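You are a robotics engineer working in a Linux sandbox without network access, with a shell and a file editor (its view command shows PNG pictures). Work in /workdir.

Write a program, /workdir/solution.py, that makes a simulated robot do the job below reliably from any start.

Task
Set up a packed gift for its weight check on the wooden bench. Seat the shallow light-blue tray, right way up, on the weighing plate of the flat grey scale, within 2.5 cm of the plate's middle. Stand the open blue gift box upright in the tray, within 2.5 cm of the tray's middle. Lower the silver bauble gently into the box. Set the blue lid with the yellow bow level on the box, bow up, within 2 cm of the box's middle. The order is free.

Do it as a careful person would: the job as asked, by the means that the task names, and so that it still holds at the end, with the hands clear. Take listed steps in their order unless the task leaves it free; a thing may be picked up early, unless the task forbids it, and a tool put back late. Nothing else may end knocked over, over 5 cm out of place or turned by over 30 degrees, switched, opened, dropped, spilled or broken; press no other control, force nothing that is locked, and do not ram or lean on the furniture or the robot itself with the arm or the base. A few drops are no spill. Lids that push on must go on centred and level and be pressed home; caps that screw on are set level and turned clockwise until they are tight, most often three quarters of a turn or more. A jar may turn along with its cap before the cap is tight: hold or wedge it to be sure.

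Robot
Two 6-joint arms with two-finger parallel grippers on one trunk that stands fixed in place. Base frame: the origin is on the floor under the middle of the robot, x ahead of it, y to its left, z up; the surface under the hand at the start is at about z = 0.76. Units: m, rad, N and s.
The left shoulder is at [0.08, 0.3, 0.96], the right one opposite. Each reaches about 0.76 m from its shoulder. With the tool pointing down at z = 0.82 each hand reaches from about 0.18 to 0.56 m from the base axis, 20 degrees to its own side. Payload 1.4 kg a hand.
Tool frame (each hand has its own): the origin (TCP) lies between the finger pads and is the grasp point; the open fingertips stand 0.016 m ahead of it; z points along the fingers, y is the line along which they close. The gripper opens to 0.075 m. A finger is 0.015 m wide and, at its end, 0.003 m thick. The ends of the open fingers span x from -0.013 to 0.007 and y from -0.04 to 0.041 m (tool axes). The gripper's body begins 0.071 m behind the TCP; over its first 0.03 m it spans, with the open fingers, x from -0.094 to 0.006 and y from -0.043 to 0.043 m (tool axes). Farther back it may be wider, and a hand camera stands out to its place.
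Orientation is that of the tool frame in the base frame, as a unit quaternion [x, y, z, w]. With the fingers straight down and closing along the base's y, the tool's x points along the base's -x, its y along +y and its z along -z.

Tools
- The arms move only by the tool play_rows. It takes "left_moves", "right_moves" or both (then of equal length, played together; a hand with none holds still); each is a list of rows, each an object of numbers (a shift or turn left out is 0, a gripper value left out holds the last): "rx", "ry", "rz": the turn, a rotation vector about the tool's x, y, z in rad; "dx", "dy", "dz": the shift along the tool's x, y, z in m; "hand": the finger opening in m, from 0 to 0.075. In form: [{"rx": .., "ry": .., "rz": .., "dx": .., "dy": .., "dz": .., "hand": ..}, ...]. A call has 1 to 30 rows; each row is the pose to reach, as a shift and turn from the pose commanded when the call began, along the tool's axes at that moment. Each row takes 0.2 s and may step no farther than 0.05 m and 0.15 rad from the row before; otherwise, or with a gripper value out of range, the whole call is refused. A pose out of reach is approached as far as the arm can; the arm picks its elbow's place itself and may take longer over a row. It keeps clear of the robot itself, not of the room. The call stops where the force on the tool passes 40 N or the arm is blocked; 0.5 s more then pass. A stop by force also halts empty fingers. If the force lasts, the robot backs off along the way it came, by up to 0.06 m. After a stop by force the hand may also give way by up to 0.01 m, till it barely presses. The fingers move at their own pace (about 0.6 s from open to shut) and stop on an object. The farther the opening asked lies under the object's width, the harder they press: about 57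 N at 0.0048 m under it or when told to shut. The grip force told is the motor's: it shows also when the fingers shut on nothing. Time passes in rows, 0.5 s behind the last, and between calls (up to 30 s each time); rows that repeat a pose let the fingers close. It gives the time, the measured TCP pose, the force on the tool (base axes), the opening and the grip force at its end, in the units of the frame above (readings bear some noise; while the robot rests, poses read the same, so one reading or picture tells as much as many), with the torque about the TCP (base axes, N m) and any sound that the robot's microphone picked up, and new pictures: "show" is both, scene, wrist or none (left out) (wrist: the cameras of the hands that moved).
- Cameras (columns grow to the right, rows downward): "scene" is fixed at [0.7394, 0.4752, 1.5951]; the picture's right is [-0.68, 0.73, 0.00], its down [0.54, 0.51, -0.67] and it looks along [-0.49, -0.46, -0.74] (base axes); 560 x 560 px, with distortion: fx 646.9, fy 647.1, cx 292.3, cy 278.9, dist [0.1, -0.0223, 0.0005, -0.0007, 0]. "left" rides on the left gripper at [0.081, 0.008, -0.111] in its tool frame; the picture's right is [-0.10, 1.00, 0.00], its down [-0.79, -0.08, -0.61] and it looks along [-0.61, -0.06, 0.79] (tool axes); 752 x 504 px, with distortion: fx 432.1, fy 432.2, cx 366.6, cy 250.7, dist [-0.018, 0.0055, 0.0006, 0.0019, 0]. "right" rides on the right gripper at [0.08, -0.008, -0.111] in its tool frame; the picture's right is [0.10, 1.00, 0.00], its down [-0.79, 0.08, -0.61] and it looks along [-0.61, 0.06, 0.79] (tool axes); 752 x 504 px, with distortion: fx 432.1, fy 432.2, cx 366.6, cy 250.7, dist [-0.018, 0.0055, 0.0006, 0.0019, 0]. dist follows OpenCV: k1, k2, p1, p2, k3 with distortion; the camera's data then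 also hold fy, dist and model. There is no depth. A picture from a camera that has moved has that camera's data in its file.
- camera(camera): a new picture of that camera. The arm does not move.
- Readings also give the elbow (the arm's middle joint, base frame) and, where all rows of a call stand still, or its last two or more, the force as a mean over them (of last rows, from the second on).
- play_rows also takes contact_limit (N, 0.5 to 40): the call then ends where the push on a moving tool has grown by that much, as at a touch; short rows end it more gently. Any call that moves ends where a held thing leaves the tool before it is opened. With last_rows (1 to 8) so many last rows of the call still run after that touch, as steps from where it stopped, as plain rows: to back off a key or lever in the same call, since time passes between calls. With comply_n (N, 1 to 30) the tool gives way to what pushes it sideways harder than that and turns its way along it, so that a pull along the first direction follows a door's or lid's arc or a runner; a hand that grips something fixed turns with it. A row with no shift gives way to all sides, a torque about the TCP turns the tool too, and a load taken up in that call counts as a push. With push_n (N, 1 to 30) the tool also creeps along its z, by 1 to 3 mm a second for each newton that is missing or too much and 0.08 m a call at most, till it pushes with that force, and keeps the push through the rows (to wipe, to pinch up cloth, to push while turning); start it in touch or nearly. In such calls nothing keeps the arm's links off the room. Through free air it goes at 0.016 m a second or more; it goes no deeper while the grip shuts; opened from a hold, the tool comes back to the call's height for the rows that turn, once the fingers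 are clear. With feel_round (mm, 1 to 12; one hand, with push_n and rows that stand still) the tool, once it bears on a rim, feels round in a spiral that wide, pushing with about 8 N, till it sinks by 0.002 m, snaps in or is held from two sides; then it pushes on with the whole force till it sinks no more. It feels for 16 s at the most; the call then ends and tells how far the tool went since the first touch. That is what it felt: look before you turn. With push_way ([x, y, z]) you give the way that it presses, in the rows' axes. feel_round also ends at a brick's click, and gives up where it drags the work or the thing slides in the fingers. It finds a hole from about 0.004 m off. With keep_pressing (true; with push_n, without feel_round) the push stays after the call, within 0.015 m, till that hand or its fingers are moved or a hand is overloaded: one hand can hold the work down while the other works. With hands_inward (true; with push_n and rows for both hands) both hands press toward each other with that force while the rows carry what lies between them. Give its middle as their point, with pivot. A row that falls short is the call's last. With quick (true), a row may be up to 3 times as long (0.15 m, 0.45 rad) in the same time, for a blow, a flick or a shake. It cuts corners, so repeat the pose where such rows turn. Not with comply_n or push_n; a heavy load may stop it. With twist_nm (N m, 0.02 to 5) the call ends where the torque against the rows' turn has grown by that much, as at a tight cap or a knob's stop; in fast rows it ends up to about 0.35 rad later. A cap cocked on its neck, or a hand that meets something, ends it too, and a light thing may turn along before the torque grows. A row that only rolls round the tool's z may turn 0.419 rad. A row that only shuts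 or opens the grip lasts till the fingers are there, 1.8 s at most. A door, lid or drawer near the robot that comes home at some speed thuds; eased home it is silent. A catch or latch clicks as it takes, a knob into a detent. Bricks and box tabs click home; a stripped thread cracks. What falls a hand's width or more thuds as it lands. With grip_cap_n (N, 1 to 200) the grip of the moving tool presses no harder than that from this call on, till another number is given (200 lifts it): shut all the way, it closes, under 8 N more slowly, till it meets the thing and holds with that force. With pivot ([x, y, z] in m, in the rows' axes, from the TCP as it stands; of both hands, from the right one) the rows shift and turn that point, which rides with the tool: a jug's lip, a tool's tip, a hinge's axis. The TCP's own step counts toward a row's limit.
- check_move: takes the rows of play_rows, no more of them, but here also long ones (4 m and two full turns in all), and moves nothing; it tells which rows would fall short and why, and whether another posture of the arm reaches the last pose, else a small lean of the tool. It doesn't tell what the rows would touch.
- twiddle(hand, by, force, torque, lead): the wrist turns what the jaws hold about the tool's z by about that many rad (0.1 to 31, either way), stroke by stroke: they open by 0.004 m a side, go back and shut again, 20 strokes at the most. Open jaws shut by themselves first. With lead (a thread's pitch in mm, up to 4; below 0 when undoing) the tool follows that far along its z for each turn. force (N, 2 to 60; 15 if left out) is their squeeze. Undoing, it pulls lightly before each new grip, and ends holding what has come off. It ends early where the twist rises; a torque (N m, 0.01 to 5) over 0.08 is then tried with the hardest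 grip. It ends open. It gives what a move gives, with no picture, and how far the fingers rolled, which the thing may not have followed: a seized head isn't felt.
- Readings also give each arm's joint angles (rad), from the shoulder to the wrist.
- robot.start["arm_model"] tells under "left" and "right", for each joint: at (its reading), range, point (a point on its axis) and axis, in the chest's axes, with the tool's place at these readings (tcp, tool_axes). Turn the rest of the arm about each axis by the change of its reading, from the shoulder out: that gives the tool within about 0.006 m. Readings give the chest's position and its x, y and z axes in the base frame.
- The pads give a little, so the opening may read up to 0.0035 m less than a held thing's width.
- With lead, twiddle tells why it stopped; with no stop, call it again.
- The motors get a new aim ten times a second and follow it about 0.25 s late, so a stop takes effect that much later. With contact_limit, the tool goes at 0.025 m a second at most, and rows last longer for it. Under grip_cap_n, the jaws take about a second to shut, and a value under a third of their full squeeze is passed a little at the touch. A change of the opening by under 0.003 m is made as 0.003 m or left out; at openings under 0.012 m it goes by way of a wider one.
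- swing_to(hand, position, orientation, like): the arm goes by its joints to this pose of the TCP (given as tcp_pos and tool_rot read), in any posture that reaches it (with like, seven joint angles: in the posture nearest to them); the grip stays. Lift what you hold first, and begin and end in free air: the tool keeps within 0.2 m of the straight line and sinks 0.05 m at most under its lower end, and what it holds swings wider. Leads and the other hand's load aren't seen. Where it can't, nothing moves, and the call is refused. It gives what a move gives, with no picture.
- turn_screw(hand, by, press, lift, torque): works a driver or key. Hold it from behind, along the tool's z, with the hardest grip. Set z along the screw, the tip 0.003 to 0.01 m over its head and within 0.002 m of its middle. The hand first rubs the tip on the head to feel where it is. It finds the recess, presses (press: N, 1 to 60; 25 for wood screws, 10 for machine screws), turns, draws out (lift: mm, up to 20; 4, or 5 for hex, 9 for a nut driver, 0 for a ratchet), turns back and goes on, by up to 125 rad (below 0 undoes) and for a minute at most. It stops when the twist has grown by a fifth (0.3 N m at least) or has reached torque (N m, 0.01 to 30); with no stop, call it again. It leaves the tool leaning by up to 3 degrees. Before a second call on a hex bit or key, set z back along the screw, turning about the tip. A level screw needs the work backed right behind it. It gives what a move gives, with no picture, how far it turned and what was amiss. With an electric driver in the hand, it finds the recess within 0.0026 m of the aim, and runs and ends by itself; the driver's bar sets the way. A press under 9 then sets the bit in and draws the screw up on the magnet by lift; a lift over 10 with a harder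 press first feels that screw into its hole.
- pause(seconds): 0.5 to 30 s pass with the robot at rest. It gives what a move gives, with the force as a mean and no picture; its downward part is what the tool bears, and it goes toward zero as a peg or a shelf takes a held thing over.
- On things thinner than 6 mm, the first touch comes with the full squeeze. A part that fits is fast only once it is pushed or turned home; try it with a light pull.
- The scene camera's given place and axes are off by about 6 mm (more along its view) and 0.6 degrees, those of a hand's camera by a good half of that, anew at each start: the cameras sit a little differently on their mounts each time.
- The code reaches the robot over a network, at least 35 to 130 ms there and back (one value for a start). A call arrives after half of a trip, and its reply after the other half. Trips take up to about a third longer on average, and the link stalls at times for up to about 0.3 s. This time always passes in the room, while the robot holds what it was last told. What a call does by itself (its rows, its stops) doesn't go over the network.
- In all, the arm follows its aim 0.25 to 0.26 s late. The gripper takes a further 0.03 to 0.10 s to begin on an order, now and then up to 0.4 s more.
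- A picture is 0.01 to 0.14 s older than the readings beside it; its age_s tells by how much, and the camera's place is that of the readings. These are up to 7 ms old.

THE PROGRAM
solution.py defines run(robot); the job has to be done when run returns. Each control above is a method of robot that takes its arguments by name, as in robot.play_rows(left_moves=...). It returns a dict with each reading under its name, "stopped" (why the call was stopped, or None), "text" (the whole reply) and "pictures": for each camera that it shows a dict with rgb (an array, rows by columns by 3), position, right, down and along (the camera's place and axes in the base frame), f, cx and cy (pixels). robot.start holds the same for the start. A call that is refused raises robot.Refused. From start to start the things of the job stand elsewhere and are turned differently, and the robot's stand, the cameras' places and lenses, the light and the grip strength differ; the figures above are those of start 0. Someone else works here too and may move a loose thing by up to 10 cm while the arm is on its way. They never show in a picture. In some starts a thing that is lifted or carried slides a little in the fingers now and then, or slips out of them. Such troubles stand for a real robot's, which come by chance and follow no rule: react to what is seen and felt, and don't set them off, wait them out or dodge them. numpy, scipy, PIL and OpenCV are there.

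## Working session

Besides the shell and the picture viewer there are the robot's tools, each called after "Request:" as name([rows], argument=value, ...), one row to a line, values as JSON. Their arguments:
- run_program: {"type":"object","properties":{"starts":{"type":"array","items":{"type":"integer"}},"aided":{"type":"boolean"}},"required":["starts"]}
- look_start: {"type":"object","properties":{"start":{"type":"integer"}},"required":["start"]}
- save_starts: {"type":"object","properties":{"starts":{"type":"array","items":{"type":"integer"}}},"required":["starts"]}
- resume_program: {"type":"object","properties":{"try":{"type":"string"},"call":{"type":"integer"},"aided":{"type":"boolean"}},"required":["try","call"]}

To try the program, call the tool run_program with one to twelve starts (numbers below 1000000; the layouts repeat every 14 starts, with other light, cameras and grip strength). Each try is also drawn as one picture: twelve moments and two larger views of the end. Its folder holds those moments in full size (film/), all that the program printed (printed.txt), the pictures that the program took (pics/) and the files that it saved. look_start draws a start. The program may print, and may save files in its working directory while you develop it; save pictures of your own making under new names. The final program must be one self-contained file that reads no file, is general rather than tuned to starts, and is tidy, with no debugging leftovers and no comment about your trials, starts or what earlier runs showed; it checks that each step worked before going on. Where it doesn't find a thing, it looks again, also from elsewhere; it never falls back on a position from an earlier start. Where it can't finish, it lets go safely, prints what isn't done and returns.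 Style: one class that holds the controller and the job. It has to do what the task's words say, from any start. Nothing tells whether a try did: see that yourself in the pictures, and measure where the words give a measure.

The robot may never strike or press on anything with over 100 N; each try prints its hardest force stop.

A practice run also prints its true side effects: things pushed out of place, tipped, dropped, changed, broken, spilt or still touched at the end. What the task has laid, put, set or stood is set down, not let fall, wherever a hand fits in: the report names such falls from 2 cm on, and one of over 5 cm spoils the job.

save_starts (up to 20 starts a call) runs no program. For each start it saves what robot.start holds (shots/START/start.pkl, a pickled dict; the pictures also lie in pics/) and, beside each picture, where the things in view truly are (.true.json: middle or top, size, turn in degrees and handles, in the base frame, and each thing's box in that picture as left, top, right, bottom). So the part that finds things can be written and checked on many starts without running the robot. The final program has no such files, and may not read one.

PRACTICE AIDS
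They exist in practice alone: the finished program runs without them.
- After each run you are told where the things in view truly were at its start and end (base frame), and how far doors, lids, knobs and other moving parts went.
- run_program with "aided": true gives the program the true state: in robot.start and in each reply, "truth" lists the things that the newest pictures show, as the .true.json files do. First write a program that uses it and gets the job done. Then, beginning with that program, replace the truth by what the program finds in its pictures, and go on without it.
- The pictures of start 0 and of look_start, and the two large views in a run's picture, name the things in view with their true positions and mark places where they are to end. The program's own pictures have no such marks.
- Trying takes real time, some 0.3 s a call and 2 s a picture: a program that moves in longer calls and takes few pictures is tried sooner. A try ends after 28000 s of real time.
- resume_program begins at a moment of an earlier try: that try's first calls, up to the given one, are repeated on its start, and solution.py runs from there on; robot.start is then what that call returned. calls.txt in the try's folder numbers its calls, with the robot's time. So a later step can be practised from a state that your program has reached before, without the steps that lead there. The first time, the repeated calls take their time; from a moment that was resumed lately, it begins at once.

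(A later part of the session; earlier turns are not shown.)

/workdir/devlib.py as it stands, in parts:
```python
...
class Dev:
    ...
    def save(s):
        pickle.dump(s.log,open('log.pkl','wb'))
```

```bash
cd /workdir && cat src/b_shapes.py
```

```text
# ---------------------------------------------------------------- shapes of the things and the gripper

BENCH_Z = 0.76
SCALE_HEIGHT, PLATE_MIDDLE = 0.018, np.array([0.0, 0.018, 0.018])
TRAY_FLOOR, BOX_FLOOR, WALL = 0.002, 0.004, 0.003
BOW = np.array([[-0.046, -0.01, 0.03], [0.046, 0.01, 0.052]])

# Mixes of red, green and blue that fall off across an edge, and the least fall per pixel that counts.
BLUE_MIX, COOL_MIX, GREY_MIX, GREEN_MIX, DARK_MIX, ANY_MIX = range(6)
MIXES = np.array([[-1.0, -0.2, 0.8], [-1.0, 0.0, 1.0], [-0.64, 0.0, 1.0],
                  [-1.2, 2.4, -1.0], [-0.4, 0.0, -0.6]], np.float32)
LEAST_FALL = np.array([0.06, 0.025, 0.018, 0.025, 0.04, 0.025])
SIDES = [(np.array([a, b, 0.0]), np.array([-b, a, 0.0])) for a, b in ((1, 0), (0, 1), (-1, 0), (0, -1))]


def rounded_ring(half_x, half_y, z, radius=0.0, steps=1):
    return np.array([[sx * (half_x - radius + radius * np.cos(a)), sy * (half_y - radius + radius * np.sin(a)), z]
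                     for sx in (-1, 1) for sy in (-1, 1) for a in np.linspace(0, np.pi / 2, steps)])


def mark(start, end, normal, falling, mix):
    """An edge drawn on a face with this normal; the colour mix falls off toward `falling`."""
    return SimpleNamespace(ends=np.array([start, end], float), normal=np.array(normal, float),
                           falling=np.array(falling, float), mix=mix)


def patch(colour, normal, xs, ys, zs, weight=1.0):
    """A grid of spots that show a colour when seen from the side of the normal."""
    return [(colour, (x, y, z), normal, weight) for x in xs for y in ys for z in zs]


def make_shape(colour, mix, half, height, hull, marks, spots, symmetry, outlined=np.inf):
    """A shape whose frame is at the middle of its underside.

    From the height `outlined` up, its outline shows from above only."""
    for normal, along in SIDES:
        reach, width = np.abs(normal[:2]) @ half, np.abs(along[:2]) @ half
        for s in np.linspace(-0.85, 0.85, 5):
            place = normal * (reach + 0.007) + along * s * width
            spots += [("beside", place, normal, 1.0), ("beside", place + UP * height, -normal, 1.0)]
    return SimpleNamespace(colour=colour, mix=mix, half=np.array(half), height=height, radius=0.0, hull=np.vstack(hull),
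                           marks=marks, symmetry=symmetry, outlined=outlined,
                           spots=[np.array(column) for column in zip(*spots)])


def wrapped_sides(half, low, high):
    """The marks and spots of four blue walls, two of which bear the ribbon."""
    marks = [mark((s * 0.0091, f * (half + 0.0005), low), (s * 0.0091, f * (half + 0.0005), high),
                  (0, f, 0), (-s, 0, 0), BLUE_MIX)
             for s in (-1, 1) for f in (-1, 1)]
    levels = np.linspace(high, low, int((high - low) / 0.025) + 2)[:-1] - 0.006
    spots = [("yellow" if s == 0 and normal[1] else "blue", normal * half + along * s + UP * z, normal, 1.0)
             for normal, along in SIDES for s in (-0.056, -0.028, 0, 0.028, 0.056) for z in levels]
    return marks, spots


def tray_shape():
    spots = patch("pale", UP, np.linspace(-0.076, 0.076, 7), np.linspace(-0.061, 0.061, 6), [0.008])
    return make_shape("pale", COOL_MIX, (0.085, 0.07), 0.012, [rounded_ring(0.085, 0.0699, z) for z in (0, 0.0119)],
                      [], spots, np.pi)


def box_shape():
    half, height = 0.065, 0.0972
    marks, spots = wrapped_sides(half, 0.004, height - 0.004)
    marks += [mark(0.0646 * (n + t) + UP * height, 0.0646 * (n - t) + UP * height, n, -n, BLUE_MIX) for n, t in SIDES]
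    spots += patch("liner", UP, np.linspace(-0.055, 0.055, 5), np.linspace(-0.055, 0.055, 5), [height])
    return make_shape("blue", BLUE_MIX, (half, half), height, [rounded_ring(half, half, z) for z in (0, height)],
                      marks, spots, np.pi, height)


def lid_shape():
    half, height = 0.0696, 0.0296
    marks, spots = wrapped_sides(half, 0.002, height - 0.003)
    marks += [mark((s * 0.0091, f * 0.024, height + 0.0005), (s * 0.0091, f * 0.065, height + 0.0005),
                   UP, (-s, 0, 0), BLUE_MIX)
              for s in (-1, 1) for f in (-1, 1)]
    spots += patch("blue", UP, (-0.061, -0.04, -0.02, 0.02, 0.04, 0.061), (-0.061, -0.038, 0.038, 0.061), [height])
    spots += patch("blue", UP, (-0.061, 0.061), (-0.013, 0.013), [height])
    spots += patch("yellow", UP, [0], np.linspace(-0.06, 0.06, 7), [height], 1.5)
    spots += patch("yellow", UP, (-0.035, -0.02, 0.02, 0.035), [0], [height + 0.015], 1.5)
    hull = [rounded_ring(half - inset, half - inset, z, 0.002, 2)
            for inset, z in ((0, 0), (0, height - 0.0034), (0.001, height - 0.001), (0.0034, height))]
    return make_shape("blue", BLUE_MIX, (half, half), height, hull, marks, spots, np.pi)


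def scale_shape():
    top = SCALE_HEIGHT
    corners = [(-0.0301, -0.0975, top), (0.0301, -0.0975, top), (0.0301, -0.0731, top), (-0.0301, -0.0731, top)]
    marks = [mark(corners[i], corners[(i + 1) % 4], UP, SIDES[i - 1][0], GREEN_MIX) for i in range(4)]
    spots = patch("grey", UP, np.linspace(-0.074, 0.074, 6), np.linspace(-0.06, 0.098, 6), [top])
    spots += patch("grey", UP, (-0.07, -0.045), [-0.095], [top]) + patch("button", UP, [0.055], [-0.086], [top], 2.0)
    spots += patch("green", UP, (-0.023, 0.023), (-0.091, -0.08), [top], 1.5)
    hull = [rounded_ring(0.085 - inset, 0.1102 - inset, z, 0.019 - inset, 5)
            for inset, z in ((0, 0.0161), (0.0016, top))]
    return make_shape("grey", GREY_MIX, (0.085, 0.11), top, hull, marks, spots, 2 * np.pi)


def bauble_shape():
    """The frame is at the ball's middle; the spots lie on a disc that faces the camera, y upward."""
    radius = 0.03
    rings = (("shiny", 0.25, 0.004, 6), ("shiny", 0.6, 0.006, 12), ("beside", 1.2, 0, 18))
    spots = [(colour, (share * radius * np.cos(a), share * radius * np.sin(a) + lift, 0), UP, 1.0)
             for colour, share, lift, count in rings
             for a in np.arange(count) * 2 * np.pi / count]
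    return SimpleNamespace(colour="shiny", mix=ANY_MIX, half=np.array([radius, radius]), height=radius, radius=radius,
                           spots=[np.array(column) for column in zip(*spots)], symmetry=0.0)


SHAPES = dict(lid=lid_shape(), tray=tray_shape(), box=box_shape(), scale=scale_shape(), bauble=bauble_shape())

# A finger's outline as the hand's camera sees it, and the solids that hide the view: x, outward from the pad, z.
FINGER_EDGES = (((0.005, 0.0032, 0.0175), (0.005, 0.0068, -0.0025), (0, 1, 0)),
                ((0.005, 0.0083, -0.0105), (0.005, 0.0189, -0.0355), (0, 1, 0)),
                ((-0.012, 0.0004, 0.0115), (-0.029, -0.001, -0.0235), (0, -1, 0)),
                ((0.003, -0.0006, 0.0193), (0.003, 0.0026, 0.0193), (0.6, 0, 0.8)))
FINGER_SOLIDS = (((0.003, 0, 0.02), (0.003, 0.003, 0.02), (-0.012, 0, 0.016),
                  (0.005, 0.008, -0.007), (-0.022, -0.001, -0.01)),
                 ((0.005, 0.008, -0.007), (-0.022, -0.001, -0.01), (0.005, 0.024, -0.046), (0.006, 0.024, -0.066),
                  (-0.05, -0.001, -0.066), (-0.05, 0.016, -0.036)),
                 ((-0.05, 0.016, -0.036), (-0.094, 0.024, -0.056), (-0.094, 0.024, -0.07), (-0.094, 0.008, -0.07),
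                  (-0.01, 0.02, -0.066)))
PALM_SOLID = np.array([[x, y, z] for x, z in ((0.006, -0.06), (0.006, -0.11), (-0.05, -0.1)) for y in (-0.045, 0.045)])
OPEN = 0.075


def cuboid(xs, ys, zs):
    return np.array([(x, y, z) for x in xs for y in ys for z in zs])


WRIST_SOLIDS = [cuboid((-0.094, 0.006), (-0.045, 0.045), (-0.085, -0.066)),
                cuboid((-0.078, -0.01), (-0.034, 0.034), (-0.15, -0.085)),
                cuboid((-0.12, -0.01), (-0.034, 0.034), (-0.2, -0.135)),
                cuboid((0.072, 0.1), (-0.02, 0.02), (-0.13, -0.105)),
                cuboid((-0.01, 0.08), (-0.012, 0.012), (-0.124, -0.11))]


def finger_shape(gap):
    marks = [mark(*(np.array([a, b]) + [0, gap / 2, 0]) * [1, side, 1], (0.6, 0, -0.8),
                  np.array(falling) * [1, side, 1], DARK_MIX)
             for side in (-1, 1) for a, b, falling in FINGER_EDGES]
    return SimpleNamespace(radius=0.0, hull=[], marks=marks)


def gripper_solids(gap):
    return [PALM_SOLID] + [(np.array(solid) + [0, gap / 2, 0]) * [1, side, 1]
                           for side in (-1, 1) for solid in FINGER_SOLIDS]


def bounds_of(name):
    """The low and high corners of one block that stands for a thing."""
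    shape = SHAPES[name]
    if shape.radius:
        return np.full(3, -0.85 * shape.radius), np.full(3, 0.85 * shape.radius)
    return np.r_[-shape.half, 0], np.r_[shape.half, shape.height]


def arm_links(arm):
    """Solids round the upper arm and the forearm."""
    places = arm_chain(arm, arm.joints)[2]
    corners = cuboid((-0.025, 0.025), (-0.025, 0.025), (-0.025, 0.025))
    return [np.vstack([places[i] + corners, places[i + 1] + corners]) for i in (1, 2, 3)]


def open_walls(half_x, half_y, height, floor):
    return [((-half_x, -half_y, 0), (half_x, half_y, floor))] + [
        ((x0, y0, 0), (x1, y1, height)) for x0, y0, x1, y1 in (
            (-half_x, -half_y, WALL - half_x, half_y), (half_x - WALL, -half_y, half_x, half_y),
            (-half_x, -half_y, half_x, WALL - half_y), (-half_x, half_y - WALL, half_x, half_y))]


# What a thing is made of when it comes to keeping clear of it: blocks with their low and high corners.
BLOCKS = {name: np.array(blocks) for name, blocks in dict(
    tray=open_walls(0.085, 0.07, 0.012, TRAY_FLOOR), box=open_walls(0.065, 0.065, 0.097, BOX_FLOOR),
    lid=[((-0.07, -0.07, 0), (0.07, 0.07, 0.03)), BOW],
    scale=[((-0.085, -0.11, 0), (0.085, 0.11, SCALE_HEIGHT)), ((0.045, -0.096, 0), (0.065, -0.076, 0.024))],
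    bauble=[((-0.008, -0.008, 0), (0.008, 0.008, 0.045))],
    hand=[(solid.min(0), solid.max(0)) for solid in WRIST_SOLIDS + gripper_solids(OPEN)],
    chest=[((-0.3, -0.41, -0.165), (0.154, 0.41, -0.106)), ((-0.3, -0.04, -0.5), (0.04, 0.04, 0.7)),
           ((-0.3, 0.26, -0.16), (0.1, 0.34, 0.04)), ((-0.3, -0.34, -0.16), (0.1, -0.26, 0.04))]).items()}


def distance_to(name, T, points):
    local = apply(inverse(T), points)
    distance = np.linalg.norm(local, axis=-1) - SHAPES[name].radius if name == "bauble" else np.inf
    for low, high in BLOCKS[name]:
        beyond = np.maximum(low - local, local - high)
        distance = np.minimum(distance, np.linalg.norm(np.maximum(beyond, 0), axis=-1) + np.minimum(beyond.max(-1), 0))
    return distance


def filled(solids, spacing=0.012):
    """Points that fill convex solids, given by their corners."""
    points = [np.linspace(a, b, 2 + int(np.linalg.norm(b - a) / spacing))
              for solid in solids for a, b in combinations(solid, 2)]
    points = np.vstack(solids + points)
    return points[np.unique(np.round(points / spacing), axis=0, return_index=True)[1]]


def hand_points(gap):
    return np.vstack([filled(gripper_solids(gap), 0.008), filled(WRIST_SOLIDS, 0.02)])


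def thing_points(name):
    points = filled([cuboid(*zip(*bounds_of(name)))], 0.015)
    if name == "bauble":
        lengths = np.maximum(np.linalg.norm(points, axis=1, keepdims=True), 0.01)
        return np.vstack([points / lengths, -UP]) * SHAPES[name].radius
    return points


def depth_among(things, points):
    """How far the points have to rise to be over the bench and over every thing they stand above or in."""
    depth = BENCH_Z - points[:, 2].min()
    for name, T in things.items():
        local = apply(inverse(T), points)
        over = (np.abs(local[:, :2]) < SHAPES[name].half + 0.005).all(1)
        depth = np.max((BLOCKS[name][:, 1, 2].max() - local[:, 2])[over], initial=depth)
    return depth


# ---------------------------------------------------------------- grips

TILTS = np.radians(np.arange(5, 62, 4))
TIP = np.array([[0.003, 0, 0.02], [-0.012, 0, 0.016]])
HEADINGS = np.radians(np.arange(0, 360, 10))


def pinch(x, y, z, heading, tilt):
    """The tool's pose with the lower end of its fingertips at a place."""
    axes = hand_axes(heading, tilt)
    tip = TIP @ axes.T
    return pose(np.array([x, y, z]) - np.r_[(axes @ [-0.004, 0, 0.013])[:2], tip[:, 2].min()], axes)


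def wall_grips(name, low):
    half = SHAPES[name].half - WALL / 2
    return [(pinch(*(normal[:2] * half + way * shift * along[:2]), low,
                   np.arctan2(way * along[1], way * along[0]), tilt),
             tilt + 12 * abs(shift))
            for normal, along in SIDES for way in (-1, 1)
            for shift in (-0.03, -0.015, 0, 0.015, 0.03) for tilt in TILTS]


def bow_grips():
    """Grips on the bow's knot, which sits a little askew on the lid."""
    return [(pinch(0, 0, 0.032, heading + 0.1, tilt), tilt)
            for heading in (0, np.pi) for tilt in np.radians(np.arange(5, 82, 4))]


def round_grips(place, point, cost):
    """Grips from all sides that have a point of the pads (tool frame) at a place (the heading along x)."""
    return [(flat_pose(0, 0, 0, heading) @ pose(place, hand_axes(0, tilt)) @ pose(-np.array(point)), tilt + cost)
            for heading in HEADINGS for tilt in TILTS]


def make_hold(grips, opening, widths, parting, rise, squeeze, delicate=False):
    """Tool poses (in the thing's frame) with their costs, the fingers' gap before and during the hold and how much
    it widens after, the height to come down from, and the grip force."""
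    poses, costs = (np.array(column) for column in zip(*grips))
    return SimpleNamespace(poses=poses, costs=costs, opening=opening, widths=widths, parting=parting, rise=rise,
                           squeeze=squeeze, delicate=delicate)


# A hold round the bauble's ball is the surer one. Held by its cap it reaches farther into a box that stands far off.
HOLDS = dict(
    tray=[make_hold(wall_grips("tray", TRAY_FLOOR + 0.001), 0.024, (0.0002, 0.009), 0.012, 0.025, 25)],
    box=[make_hold(wall_grips("box", SHAPES["box"].height - 0.028), 0.036, (0.0002, 0.009), 0.019, 0.042, 25)],
    lid=[make_hold(bow_grips(), 0.046, (0.01, 0.026), 0.019, 0.03, 25)],
    bauble=[make_hold(round_grips((0, 0, 0), (-0.004, 0, 0.008), 0), OPEN, (0.05, 0.062), 0.0065, 0.042, 12),
            make_hold(round_grips((-0.0012, 0, 0.0319), (0.005, 0, 0.017), 8),
                      0.036, (0.009, 0.02), 0.012, 0.028, 15, True)])


# ---------------------------------------------------------------- ways of setting things down

# In the order of the job: what each thing goes on, its place there, and how far it may end from that.
BASES = dict(tray="scale", box="tray", bauble="box", lid="box")
SEATS = dict(tray=PLATE_MIDDLE, box=UP * TRAY_FLOOR, bauble=UP * (BOX_FLOOR + 0.03), lid=UP * 0.0704)
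SLACK = dict(tray=(0.02, 0.02, 0.01), box=(0.02, 0.006, 0.005), bauble=(0.045, 0.045, 0.02), lid=(0.015, 0.015, 0.006))
LEAN_SLACK = dict(tray=0.1, box=0.042, bauble=np.inf, lid=0.05)
OFF_MIDDLE = 0.02

# The play (m, rad) that a thing has in its place, and how far off the middle a close fit may seem while it goes in.
FREE = np.inf
PLAY = dict(tray=(FREE, FREE, 0.0004, 0.002, 0.002, FREE), box=(FREE, 0.0015, 0.0004, 0.002, 0.002, 0.02),
            bauble=(FREE, FREE, 0.0004, FREE, FREE, FREE), lid=(0.0015, 0.0015, FREE, FREE, FREE, 0.02))
CLOSE_FIT = dict(box=(0.02, 0.006), lid=(0.006, 0.006))

# Stages: lean, shift toward the low side, height over the seat. The box and the lid fit closely: they go in with
# one side low, slide till that side bears, and only then come level. The lid has a low corner, and its two walls
# there come to bear in turn, since one that bears would drag the box along before the other.
STAGES = dict(tray=((0, 0, 0.022), (0, 0, 0.01), (0, 0, 0)),
              box=((0.12, -0.007, 0.028), (0.12, -0.007, 0.004), (0.12, 0.004, 0.003), (0.11, 0.004, -0.002),
                   (0, 0.003, -0.001), (0, 0.002, 0)),
              lid=((0.19, 0.006, 0.042), (0.19, 0.006, 0.017),
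                   (0.19, (-0.005, 0.006), 0.017), (0.19, (-0.005, -0.007), 0.017),
                   (0, (-0.006, -0.008), 0.014), (0, -0.0005, 0)))


def floor_at(name, things, places):
    """The height at which a thing would stand at each of these places."""
    floor = np.full(len(places), BENCH_Z)
    while name in BASES:
        base = BASES[name]
        if base in things:
            over = (np.abs(apply(inverse(things[base]), places)[:, :2]) < SHAPES[base].half).all(1)
            floor[over] = np.maximum(floor[over], things[base][2, 3] + SEATS[name][2] - SHAPES[name].radius)
        name = base
    return floor


def ways_in(name, offset, yaw, homeward):
    """The ways onto a base, in whose frame the thing now has this yaw and the arm stands toward `homeward`.

    Each has the thing's poses at the stages, in that frame, and the point of it that leads."""
    low, order = np.where(homeward < 0, -1, 1) * [name == "lid", 1], np.argsort(-np.abs(homeward))
    pivot = np.r_[low * SHAPES[name].half * (name in CLOSE_FIT), 0]
    axis = np.cross(UP, np.r_[low, 0]) / np.linalg.norm(low)
    poses = np.array([pose(SEATS[name] + np.r_[offset + low * np.resize(shift, 2)[order], lift] + pivot,
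                           turn(axis * lean))
                      for lean, shift, lift in STAGES[name]]) @ pose(-pivot)
    return [SimpleNamespace(poses=poses @ flat_pose(0, 0, 0, goal), lead=pivot @ turn(UP * goal),
                            cost=0.12 * abs(wrapped(goal - yaw)))
            for goal in np.arange(0, 4, 2 if name == "tray" else 1) * np.pi / 2]


def ways_down(grip, homeward):
    """The bauble's ways down the box. They end `short` of its floor only where the hand cannot go deeper."""
    away = min((normal for normal, _ in SIDES), key=lambda normal: normal[:2] @ homeward)
    ways = []
    for swing, tilt in product(np.radians([-20, -10, 0, 10, 20]), TILTS[3:]):
        high, low = (hand_axes(np.arctan2(away[1], away[0]) + swing, tilt + more) @ grip[:3, :3].T
                     for more in (0.17, 0))
        for offset, short in product((-0.008, 0, 0.008, 0.016, 0.024), (0, 0.008, 0.016, 0.026, 0.036)):
            heights = np.outer([0.106, short + 0.035, short], UP)
            places = SEATS["bauble"] + np.outer([-0.008, offset, offset], away) + heights
            ways.append(SimpleNamespace(poses=pose(places, np.array([high, low, low])), lead=UP * 0.03,
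                                        cost=12 * abs(offset) + 2 * lean_of(low) + 500 * short))
    return ways
```

```bash
cd /workdir && python3 - <<'E'
from PIL import Image
d='runs/034_start131/pics/'
import os
names=['120_scene','121_left','125_scene','126_left','133_scene','134_left']
ims=[Image.open(d+n+'.png').convert('RGB') for n in names]
W=Image.new('RGB',(560+752,560*3))
for i in range(3):
    W.paste(ims[2*i],(0,560*i)); W.paste(ims[2*i+1],(560,560*i))
W.save('tmp/a.png')
E
```

```text
(no output)
```

View /workdir/tmp/a.png

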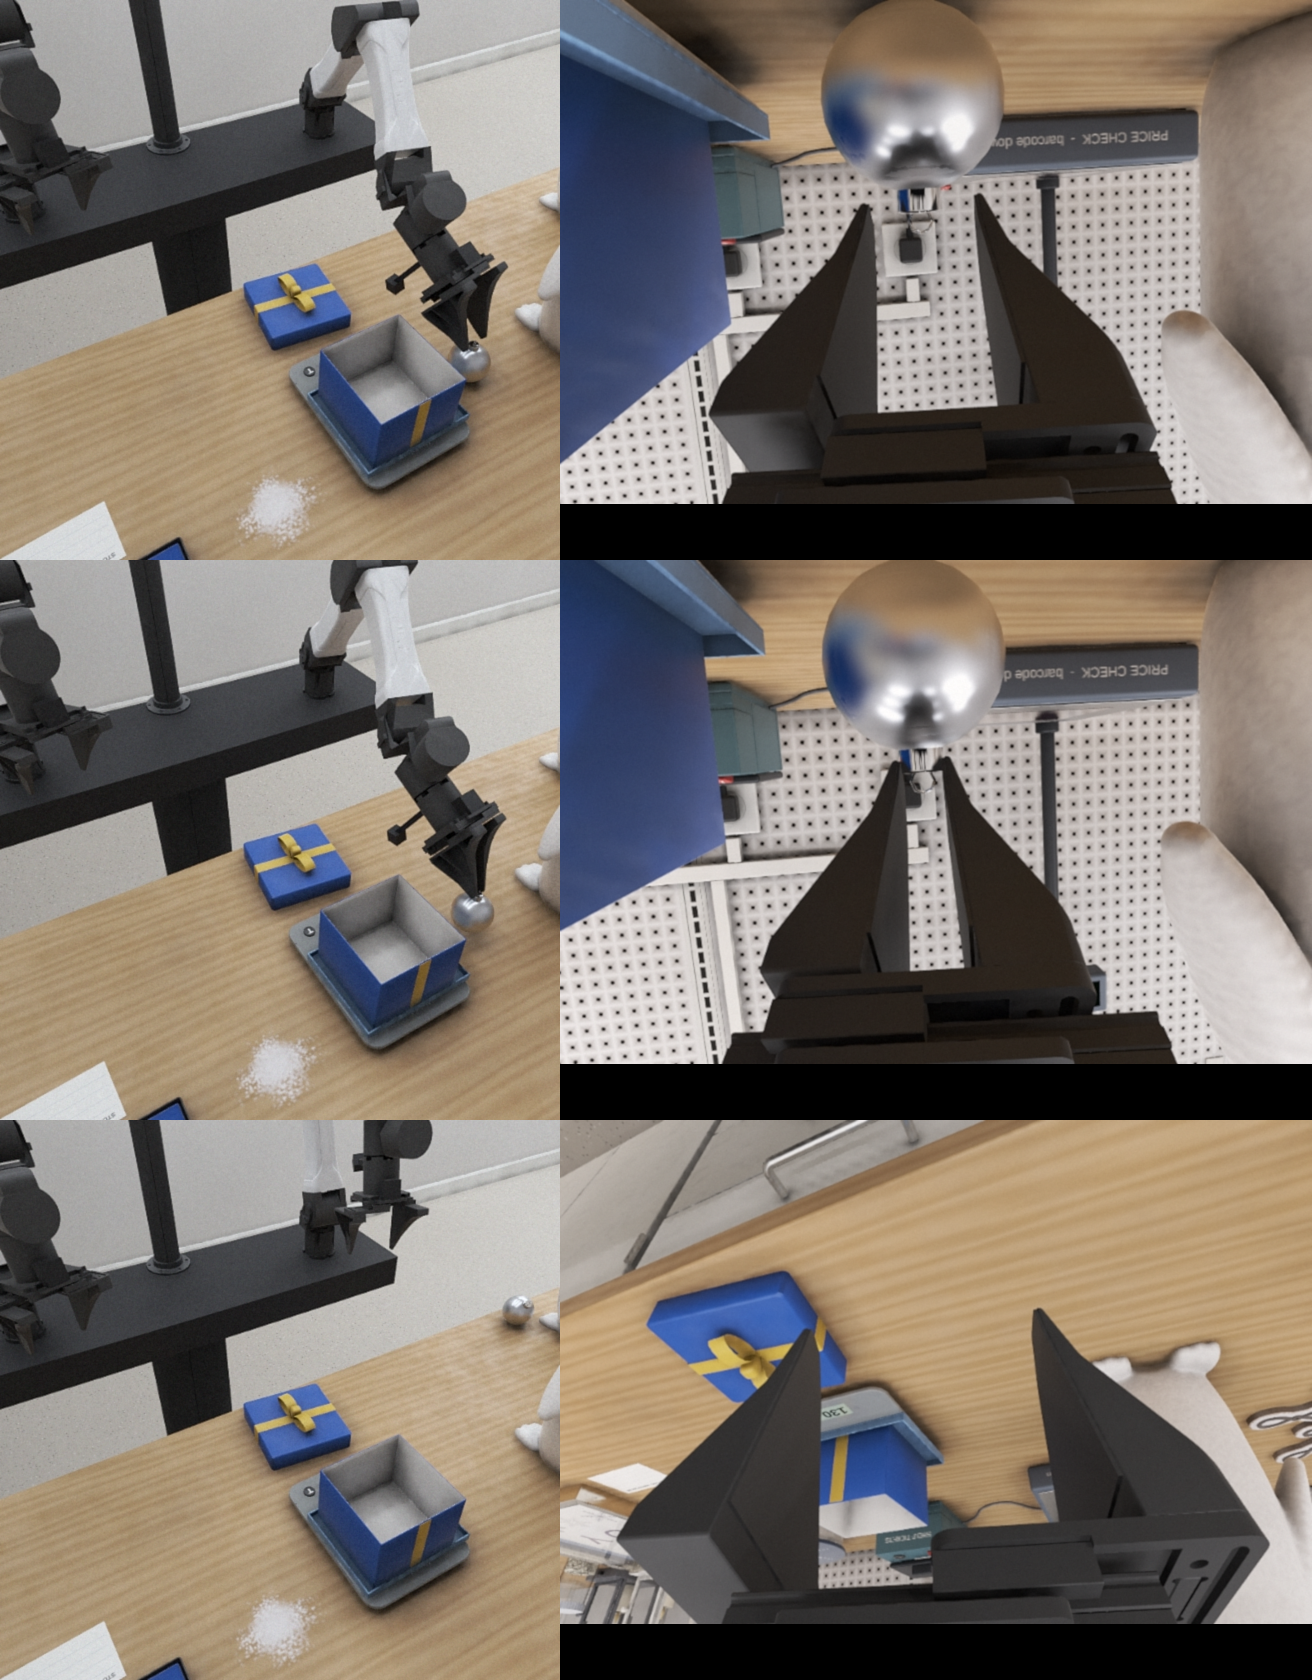

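```bash
cd /workdir && cat src/c_vision.py
```

```text
# ---------------------------------------------------------------- pictures

WOOD_COLOUR = np.array([1.17, 1.0, 0.77], np.float32)
ALIKE = dict(tray=("box", "lid"), box=("tray", "lid"), lid=("box",))


def ramp(values, start, end):
    return np.clip((values - start) / (end - start), 0, 1)


def softened(picture):
    return cv2.GaussianBlur(picture["rgb"].astype(np.float32), (0, 0), 1.0) + 2


def wood_in(picture, known=None):
    """The colour of the bench's wood in a picture. Where little of it shows, its `known` colour prevails."""
    sample = softened(picture)[::4, ::4].reshape(-1, 3)
    sample = sample[sample[:, 1] > 0.45 * np.percentile(sample[:, 1], 90)]
    warmth, lime = np.log(sample[:, 0] / sample[:, 2]), np.log(sample[:, 1] ** 2 / sample[:, 0] / sample[:, 2]) / 2
    if known is None:
        return np.median(sample[np.abs(warmth - np.percentile(warmth[lime < 0.2], 90) + 0.03) < 0.09], axis=0)
    alike = sample[np.abs(warmth - np.log(known[0] / known[2])) < 0.09]
    return np.median(np.vstack([alike, np.tile(known, (150, 1))]), axis=0)


def make_view(picture, known_wood):
    """A picture with its colours balanced on the bench's wood, and maps of what each pixel may be."""
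    rgb, gain = picture["rgb"].astype(np.float32), WOOD_COLOUR / wood_in(picture, known_wood)
    red, light, blue = np.log(softened(picture) * gain).transpose(2, 0, 1)
    cool, lime = blue - red, light - (red + blue) / 2
    depth = cool - 0.5 * light
    deep = ramp(depth, 0.42, 0.58) * ramp(cool, 0.2, 0.3)
    yellow = ramp(lime, 0.17, 0.25) * ramp(cool, -0.5, -0.65)
    wood = ramp(cool, -0.22, -0.32) * (1 - yellow) * ramp(light, -1.0, -0.8)
    neutral = ramp(cool, -0.3, -0.2) * ramp(cool, 0.2, 0.12)
    lit, bluish = ramp(light, -0.7, -0.5), ramp(cool, 0.08, 0.18)
    colours = dict(blue=deep, yellow=yellow, wood=wood, bluish=bluish, pale=bluish * ramp(depth, 0.72, 0.55) * lit,
                   grey=neutral * lit, dim=ramp(light, -0.05, -0.15),
                   liner=neutral * ramp(light, -1.2, -0.9), shiny=neutral * ramp(light, -0.9, -0.6),
                   button=neutral * ramp(light, -0.25, -0.5), green=neutral * lit * ramp(lime, 0.02, 0.06))
    return SimpleNamespace(
        mixes=[rgb * gain @ mix for mix in MIXES], colours=colours, cool=cool, covered=np.zeros_like(light),
        size=np.array(rgb.shape[1::-1]), focal=np.array([picture["f"], picture["fy"]]),
        centre=np.array([picture["cx"], picture["cy"]]), dist=np.array(picture["dist"]))


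def camera_pose(picture):
    axes = np.array([picture["right"], picture["down"], picture["along"]]).T
    return pose(picture["position"], Rotation.from_matrix(axes).as_matrix())


def project(view, points):
    """Pixels of points given in the camera's frame, and which of them are in the picture."""
    depth = points[..., 2]
    x, y = (points[..., i] / np.maximum(depth, 1e-3) for i in (0, 1))
    r2 = np.minimum(x * x + y * y, 3.0)
    k1, k2, p1, p2, k3 = view.dist
    radial = 1 + r2 * (k1 + r2 * (k2 + r2 * k3))
    u = (x * radial + 2 * p1 * x * y + p2 * (r2 + 2 * x * x)) * view.focal[0] + view.centre[0]
    v = (y * radial + p1 * (r2 + 2 * y * y) + 2 * p2 * x * y) * view.focal[1] + view.centre[1]
    seen = (depth > 0.02) & (r2 < 2.0) & (u > 5) & (v > 5) & (u < view.size[0] - 6) & (v < view.size[1] - 6)
    return np.stack([u, v], -1), seen


def cover(view, solids):
    """Marks the pixels that these convex solids (corners in the camera's frame) hide."""
    for corners in solids:
        if corners[:, 2].min() > 0.01:
            cv2.fillConvexPoly(view.covered, cv2.convexHull(project(view, corners)[0].round().astype(np.int32)), 1.0)


def read_map(image, pixels):
    flat = np.clip(pixels, -10, 4000).reshape(-1, pixels.shape[-2], 2).astype(np.float32)
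    return cv2.remap(image, flat, None, cv2.INTER_LINEAR, borderMode=cv2.BORDER_REPLICATE).reshape(pixels.shape[:-1])


def before_wood(view, points):
    """Which of these points (camera frame) have the bare bench behind them, so that nothing can be there."""
    pixels, seen = project(view, points)
    return seen & (read_map(cv2.erode(view.colours["wood"], np.ones((7, 7))), pixels[None])[0] > 0.95)


def entry_along(T, low, high, points):
    """Where the rays from the camera to these points enter a block at T, as a share of the way; inf if they miss it."""
    eye = inverse(T)[:3, 3]
    rays = points @ T[:3, :3]
    rays[np.abs(rays) < 1e-9] = 1e-9
    a, b = (low - eye) / rays, (high - eye) / rays
    enter, leave = np.minimum(a, b).max(-1), np.maximum(a, b).min(-1)
    return np.where((enter < leave) & (leave > 0), enter, np.inf)


def hidden(name, others, points, outline=False):
    """Which points of a thing the others hide; with `outline`, also those in front of a thing of like colour."""
    result = np.zeros(points.shape[:-1], bool)
    for other, T in others.items():
        low, high = bounds_of(other)
        blocks = BLOCKS[other] if (name, other) == ("bauble", "box") else [(low, high - UP * 0.002)]
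        alike = other in ALIKE.get(name, ())
        for low, high in blocks:
            result |= entry_along(T, low, high, points) < np.where(alike & np.asarray(outline), 1e9, 1.0)
    return result


def colour_match(view, name, rotations, positions, others):
    """For many poses (camera frame), how well the colours fit: near 1 for a whole match, below 0 for bare bench.

    The first result is for the whole thing, the second for those parts of it that are in sight."""
    shape = SHAPES[name]
    colours, places, normals, weights = shape.spots
    if shape.radius:
        facing = -positions / np.linalg.norm(positions, axis=1, keepdims=True)
        across = np.cross(rotations[:, :, 2], facing)
        across /= np.linalg.norm(across, axis=1, keepdims=True) + 1e-9
        rotations = np.stack([across, np.cross(facing, across), facing], 2)
    points = (rotations @ places.T).transpose(0, 2, 1) + positions[:, None]
    facing = np.sum((rotations @ normals.T).transpose(0, 2, 1) * points, 2) / np.linalg.norm(points, axis=2)
    weights = weights * np.where(colours == "beside", facing < 0, ramp(facing, -0.05, -0.3))
    pixels, seen = project(view, points)
    seen &= (read_map(view.covered, pixels) < 0.5) & ~hidden(name, others, points)
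    telling = seen & ~hidden(name, others, points, True)
    wood, own = read_map(view.colours["wood"], pixels), read_map(view.colours[shape.colour], pixels)
    merit = 0.5 * wood - own
    for colour in set(colours) - {"beside"}:
        spots = colours == colour
        found, blue, pale = (read_map(view.colours[key], pixels[:, spots]) for key in (colour, "blue", "pale"))
        if colour == "pale" and "box" in others:
            shaded = np.linalg.norm(points[:, spots] - others["box"][:3, 3], axis=-1) < 0.14
            found = np.where(shaded, read_map(view.colours["bluish"], pixels[:, spots]), found)
        merit[:, spots] = found - (1 - found) * np.maximum(wood[:, spots], 0.6 * np.maximum(blue, pale))
    shown = weights * seen * ~np.isin(colours, ("beside", "yellow"))
    return (np.sum(merit * weights * telling, 1) / np.sum(weights * np.where(colours == "beside", 0.5, 1.0), 1),
            (np.sum(merit * shown, 1) + 0.4) / (np.sum(shown, 1) + 1))


def climb_colours(view, name, guess, spread, others, rounds=5, count=250):
    """The pose near the guess (camera frame, covariance `spread`) whose colours fit best, and how well they do."""
    rng = np.random.default_rng(0)
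    root = np.linalg.cholesky(spread)
    middle, width = np.zeros(6), np.eye(6) * 1.3
    for _ in range(rounds):
        draws = np.vstack([middle, middle + rng.standard_normal((count, 6)) @ width.T])
        changes = draws @ root.T
        match = colour_match(view, name, turn(changes[:, 3:]) @ guess[:3, :3], guess[:3, 3] + changes[:, :3], others)[0]
        order = np.argsort(0.003 * np.sum(draws ** 2, 1) - match)
        best = draws[order[:count // 12]]
        middle, width = best.mean(0), np.linalg.cholesky(np.cov(best.T) + 0.1 * width @ width.T)
    return nudged(guess, changes[order[0]]), match[order[0]]


def ahead_part(corners, depths):
    """The corners of that part of a convex solid whose depth is over 0."""
    ahead = depths > 0
    cuts = [a + (b - a) * near / (near - far) for a, near in zip(corners[ahead], depths[ahead])
            for b, far in zip(corners[~ahead], depths[~ahead])]
    return np.vstack([corners[ahead], *cuts])


def edge_points(view, shape, T, spacing=5.0):
    """Points along the edges of a shape at T (camera frame): place, edge direction, falling side, mix, edge number.

    The edges of the outline have even numbers, the marks odd ones."""
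    eye = inverse(T)[:3, 3]
    if shape.radius:
        radius, distance = shape.radius, np.linalg.norm(eye)
        if distance < 1.5 * radius:
            return None
        toward = eye / distance
        across = np.cross(toward, [0.3, 0.5, 0.8])
        across /= np.linalg.norm(across)
        count = int(np.clip(2 * radius / distance * view.focal[0], 36, 120))
        angles = np.arange(count)[:, None] * 2 * np.pi / count
        out = np.cos(angles) * across + np.sin(angles) * np.cross(toward, across)
        places = toward * radius ** 2 / distance + out * radius * np.sqrt(1 - (radius / distance) ** 2)
        return places, np.cross(toward, out), out, np.full(count, shape.mix), np.arange(count) * 6 // count * 2
    edges = [(*m.ends, m.falling, m.mix, 2 * i + 1) for i, m in enumerate(shape.marks)
             if m.normal @ (eye - m.ends[0]) > 0.12 * np.linalg.norm(eye - m.ends[0])]
    if len(shape.hull):
        hull = ahead_part(shape.hull, apply(T, shape.hull)[:, 2] - 0.015)
        if len(hull) < 4:
            return None
        corners = apply(T, hull)
        ring = hull[ConvexHull(corners[:, :2] / corners[:, 2:], qhull_options="QJ").vertices]
        edges += [(a, b, a - shape.hull.mean(0), shape.mix, 2 * i)
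                  for i, (a, b) in enumerate(zip(ring, np.roll(ring, -1, 0)))
                  if min(a[2], b[2]) < shape.outlined or eye[2] - shape.height > 0.6 * np.linalg.norm(eye)]
    parts = []
    for start, end, falling, mix, number in edges:
        ends = apply(T, [start, end])
        length = np.linalg.norm(np.diff(ends[:, :2] / np.maximum(ends[:, 2:], 0.015), axis=0)) * view.focal[0]
        count = int(min((length - 3) / spacing, 60))
        if count > 0:
            share = (2.5 + (np.arange(count)[:, None] + 0.5) / count * (length - 5)) / length
            along = (end - start) / np.linalg.norm(end - start)
            parts.append((start + share * (end - start), np.tile(along, (count, 1)), np.tile(falling, (count, 1)),
                          np.full(count, mix), np.full(count, number)))
    return [np.concatenate(column) for column in zip(*parts)] if parts else None


def measure_edges(view, shape, T, unseen, reach):
    """Seeks the shape's edges within `reach` steps of where T puts them. A step is a pixel, or more near the lens."""
    found = edge_points(view, shape, T)
    if found is None:
        return None
    places, along, falling, mix, number = found
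    pixels, seen = project(view, apply(T, places))
    tangent = project(view, apply(T, places + 1e-4 * along))[0] - pixels
    tangent /= np.linalg.norm(tangent, axis=1, keepdims=True) + 1e-12
    normal = tangent[:, ::-1] * [1, -1]
    normal *= np.sign(np.sum(normal * (project(view, apply(T, places + 1e-3 * falling))[0] - pixels), 1))[:, None]
    keep = seen & ~unseen(T, places, number % 2 == 0)
    if keep.sum() < 6:
        return None
    places, pixels, tangent, normal, mix, number = (a[keep] for a in (places, pixels, tangent, normal, mix, number))
    normal *= np.clip(0.14 / apply(T, places)[:, 2:], 1, 3)
    steps = np.arange(-int(reach) - 4, int(reach) + 4.01, 0.5)
    lines = pixels[:, None] + steps[:, None] * normal[:, None]

    def fall_of(m, rows):
        profile = sum(read_map(view.mixes[m], lines[rows] + s * tangent[rows, None]) for s in (-1.5, 0, 1.5)) / 3
        return -np.gradient(cv2.GaussianBlur(profile, (9, 1), 1.4), 0.5, axis=1)

    fall = np.zeros(lines.shape[:2])
    for m in np.unique(mix):
        rows = mix == m
        fall[rows] = np.hypot(fall_of(COOL_MIX, rows), fall_of(DARK_MIX, rows)) if m == ANY_MIX else fall_of(m, rows)
    fall /= LEAST_FALL[mix, None]
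    blocked = cv2.dilate(read_map(view.covered, lines), np.ones((1, 9))) > 0.5
    peak = (fall > 1) & (fall >= np.roll(fall, 1, 1)) & (fall > np.roll(fall, -1, 1))
    peak &= (np.abs(steps) <= reach) & ~blocked
    # At an edge of a blue thing the hue has to change too, not the shade alone. The tray's has a bluish inner side,
    # unlike that of the grey scale under it.
    deeper, inner, outer = (np.roll(read_map(view.cool, lines), shift, 1) for shift in (8, 5, -5))
    peak[mix <= COOL_MIX] &= (inner - outer > 0.12)[mix <= COOL_MIX]
    peak[mix == COOL_MIX] &= (np.maximum(deeper, inner) > 0.06)[mix == COOL_MIX]
    merit = peak * np.sqrt(np.maximum(fall, 0)) * np.exp(-0.5 * (steps / reach) ** 2)
    best = np.clip(merit.argmax(1), 1, len(steps) - 2)
    before, at, after = (fall[np.arange(len(best)), best + i] for i in (-1, 0, 1))
    hit = merit.max(1) > 0
    offset = np.where(hit, steps[best] + 0.25 * (before - after) / np.minimum(before - 2 * at + after, -1e-6), 0)
    free = hit | ~blocked[:, len(steps) // 2]
    return SimpleNamespace(places=places[free], normal=normal[free], number=number[free], hit=hit[free],
                           target=(pixels + offset[:, None] * normal)[free], total=len(keep))


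def edge_errors(view, edges, T):
    """How many steps the found edges lie from the shape's at T, and how a nudge of T moves the shape's."""
    points = apply(T, edges.places)
    per_pixel = edges.normal / np.sum(edges.normal ** 2, 1, keepdims=True)
    error = np.sum((edges.target - project(view, points)[0]) * per_pixel, 1)
    pull = per_pixel * view.focal / points[:, 2:]
    pull = np.c_[pull, -np.sum(pull * points[:, :2], 1) / points[:, 2]]
    return error, np.c_[pull, np.cross(points - T[:3, 3], pull)]


def weighed(edges, weight, error, slope):
    """Errors and slopes scaled to unit noise, allowing for a blur that swells or shrinks the whole outline."""
    root = np.sqrt(weight)
    rows, swell = root[:, None] * np.c_[error, slope], 0.5 * root * (edges.number % 2 == 0)
    size = swell @ swell + 1e-9
    rows -= np.outer(swell, swell @ rows) * (1 - (1 + size) ** -0.5) / size
    return rows[:, 0], rows[:, 1:]


def fit_edges(view, shape, start, guess, spread, unseen, reaches):
    """Refines a pose (camera frame) on the picture's edges, held toward the guess, whose covariance is `spread`."""
    T, stiffness = start, np.linalg.inv(spread)
    for reach in reaches:
        edges = measure_edges(view, shape, T, unseen, reach)
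        if edges is None or edges.hit.sum() < 6:
            return None
        # Points on one edge err together, so a long edge counts as a few points only.
        trust = edges.hit / (0.5 ** 2 + 0.25 ** 2 * np.bincount(edges.number, edges.hit)[edges.number])
        for tolerance in np.maximum(reach * np.array([1.0, 0.5, 0.3, 0.2]), 1.0):
            error, slope = edge_errors(view, edges, T)
            weight = trust / (1 + (error / tolerance) ** 2) ** 2
            error, slope = weighed(edges, weight, error, slope)
            T = nudged(T, np.linalg.solve(slope.T @ slope + stiffness,
                                          slope.T @ error + stiffness @ difference(guess, T)))
    error, slope = edge_errors(view, edges, T)
    good = edges.hit & (np.abs(error) < 1.5)
    error, slope = weighed(edges, weight, error, slope)
    return SimpleNamespace(pose=T, slope=slope, error=error, edges=edges, good=good)


def fit_thing(view, name, start, guess, spread, others, reach=10):
    """An edge fit of a thing, with the count of edge points for it and against it."""
    def unseen(T, places, outline):
        points = apply(T, places)
        ribbon = outline & (np.abs(places[:, 0]) < 0.011) & (shape.colour == "blue")
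        return hidden(name, others, points, outline) | ribbon | (entry_along(T, *BOW, points) < 1) & (name == "lid")

    shape = SHAPES[name]
    fit = fit_edges(view, shape, start, guess, spread, unseen, np.geomspace(reach, 3, 2 + int(np.log2(reach / 2))))
    if fit is None:
        return None
    edges = fit.edges
    pixels = project(view, apply(fit.pose, edges.places))[0]
    missed = ~fit.good & (edges.number % 2 == 0)
    # Near their foot the glossy blue walls mirror the bench, and an edge may not show.
    faint = missed & (edges.places[:, 2] < 1e-4) & (shape.colour == "blue")
    wrong = (read_map(view.colours["wood"], pixels - 3.5 * edges.normal) > 0.5) & ~faint
    if shape.colour in ("blue", "pale"):
        wrong |= read_map(view.colours[shape.colour.replace("pale", "bluish")], pixels + 3.5 * edges.normal) > 0.5
    fit.count, fit.against = int(fit.good.sum()), int(np.sum(missed & wrong)) // (3 if shape.radius else 1)
    fit.share = fit.count / (len(fit.good) - 0.6 * faint.sum())
    fit.match, fit.hue = np.ravel(colour_match(view, name, fit.pose[None, :3, :3], fit.pose[None, :3, 3], others))
    fit.convincing = (fit.count >= 20 and fit.share > 0.5 and fit.against < 3 + 0.12 * fit.count
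                      and fit.hue > (-0.3 if shape.radius or fit.count * fit.share ** 4 > 80 else 0.25))
    fit.strong = fit.convincing and fit.count * fit.share ** 2 + 30 * fit.match > (35 if shape.radius else 45)
    if shape.radius:
        # Unlike a white patch on the bench, a mirror ball has dim parts. In the box, its outline will do.
        dim = read_map(view.colours["dim"], pixels - 3.5 * edges.normal).mean() > 0.15
        boxed = "box" in others and np.abs(apply(inverse(others["box"]), fit.pose[:3, 3]) - SEATS[name]).max() < 0.04
        fit.strong = fit.convincing and fit.share > 0.68 and (fit.strong and dim or boxed and fit.count > 30)
    return fit


def convincing(fit):
    return fit is not None and fit.convincing


def merit_of(fit):
    """How much a fit speaks for a thing being there, or against it."""
    if fit is None:
        return 0.0
    if not convincing(fit):
        return min(0.0, 100 * fit.match) - 1e-3 * fit.against
    return fit.count * fit.share - 2 * fit.against + 50 * fit.match


def seek_thing(view, name, camera, places, spread, others):
    """The upright poses, at the best of many places (base frame), that the picture bears out for a thing."""
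    shape = SHAPES[name]
    back = inverse(camera)
    pixels, seen = project(view, apply(back, places + UP * shape.height * (not shape.radius)))
    likely = view.colours["liner" if name == "box" else shape.colour] + (name == "lid") * view.colours["yellow"]
    places = places[seen & (read_map(cv2.blur(likely, (15, 15)), pixels[None])[0] > 0.25)] if seen.any() else places[:0]
    if not len(places):
        return []
    yaws = np.arange(0, max(shape.symmetry, 0.1), np.pi / 12)
    match = np.array([colour_match(view, name, np.tile(back[:3, :3] @ turn(UP * yaw), (len(places), 1, 1)),
                                   apply(back, places), others)[0] for yaw in yaws])
    found = []
    for _ in range(3):
        i, j = np.unravel_index(match.argmax(), match.shape)
        if match[i, j] < 0.2:
            break
        guess = back @ flat_pose(*places[j], yaws[i])
        start, _ = climb_colours(view, name, guess, spread(places[j]), others)
        fit = fit_thing(view, name, start, guess, spread(places[j]), others)
        if convincing(fit) and fit.strong and fit.match > 0.35:
            found.append(flat_pose(*(camera @ fit.pose)[:2, 3], places[j, 2], yaw_of(camera @ fit.pose)))
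        near = np.linalg.norm(places - places[j], axis=1) < 0.6 * shape.half.min()
        match[np.ix_(np.abs(wrapped(yaws - yaws[i], max(shape.symmetry, 0.1))) < 0.7, near)] = -1
    return found
```

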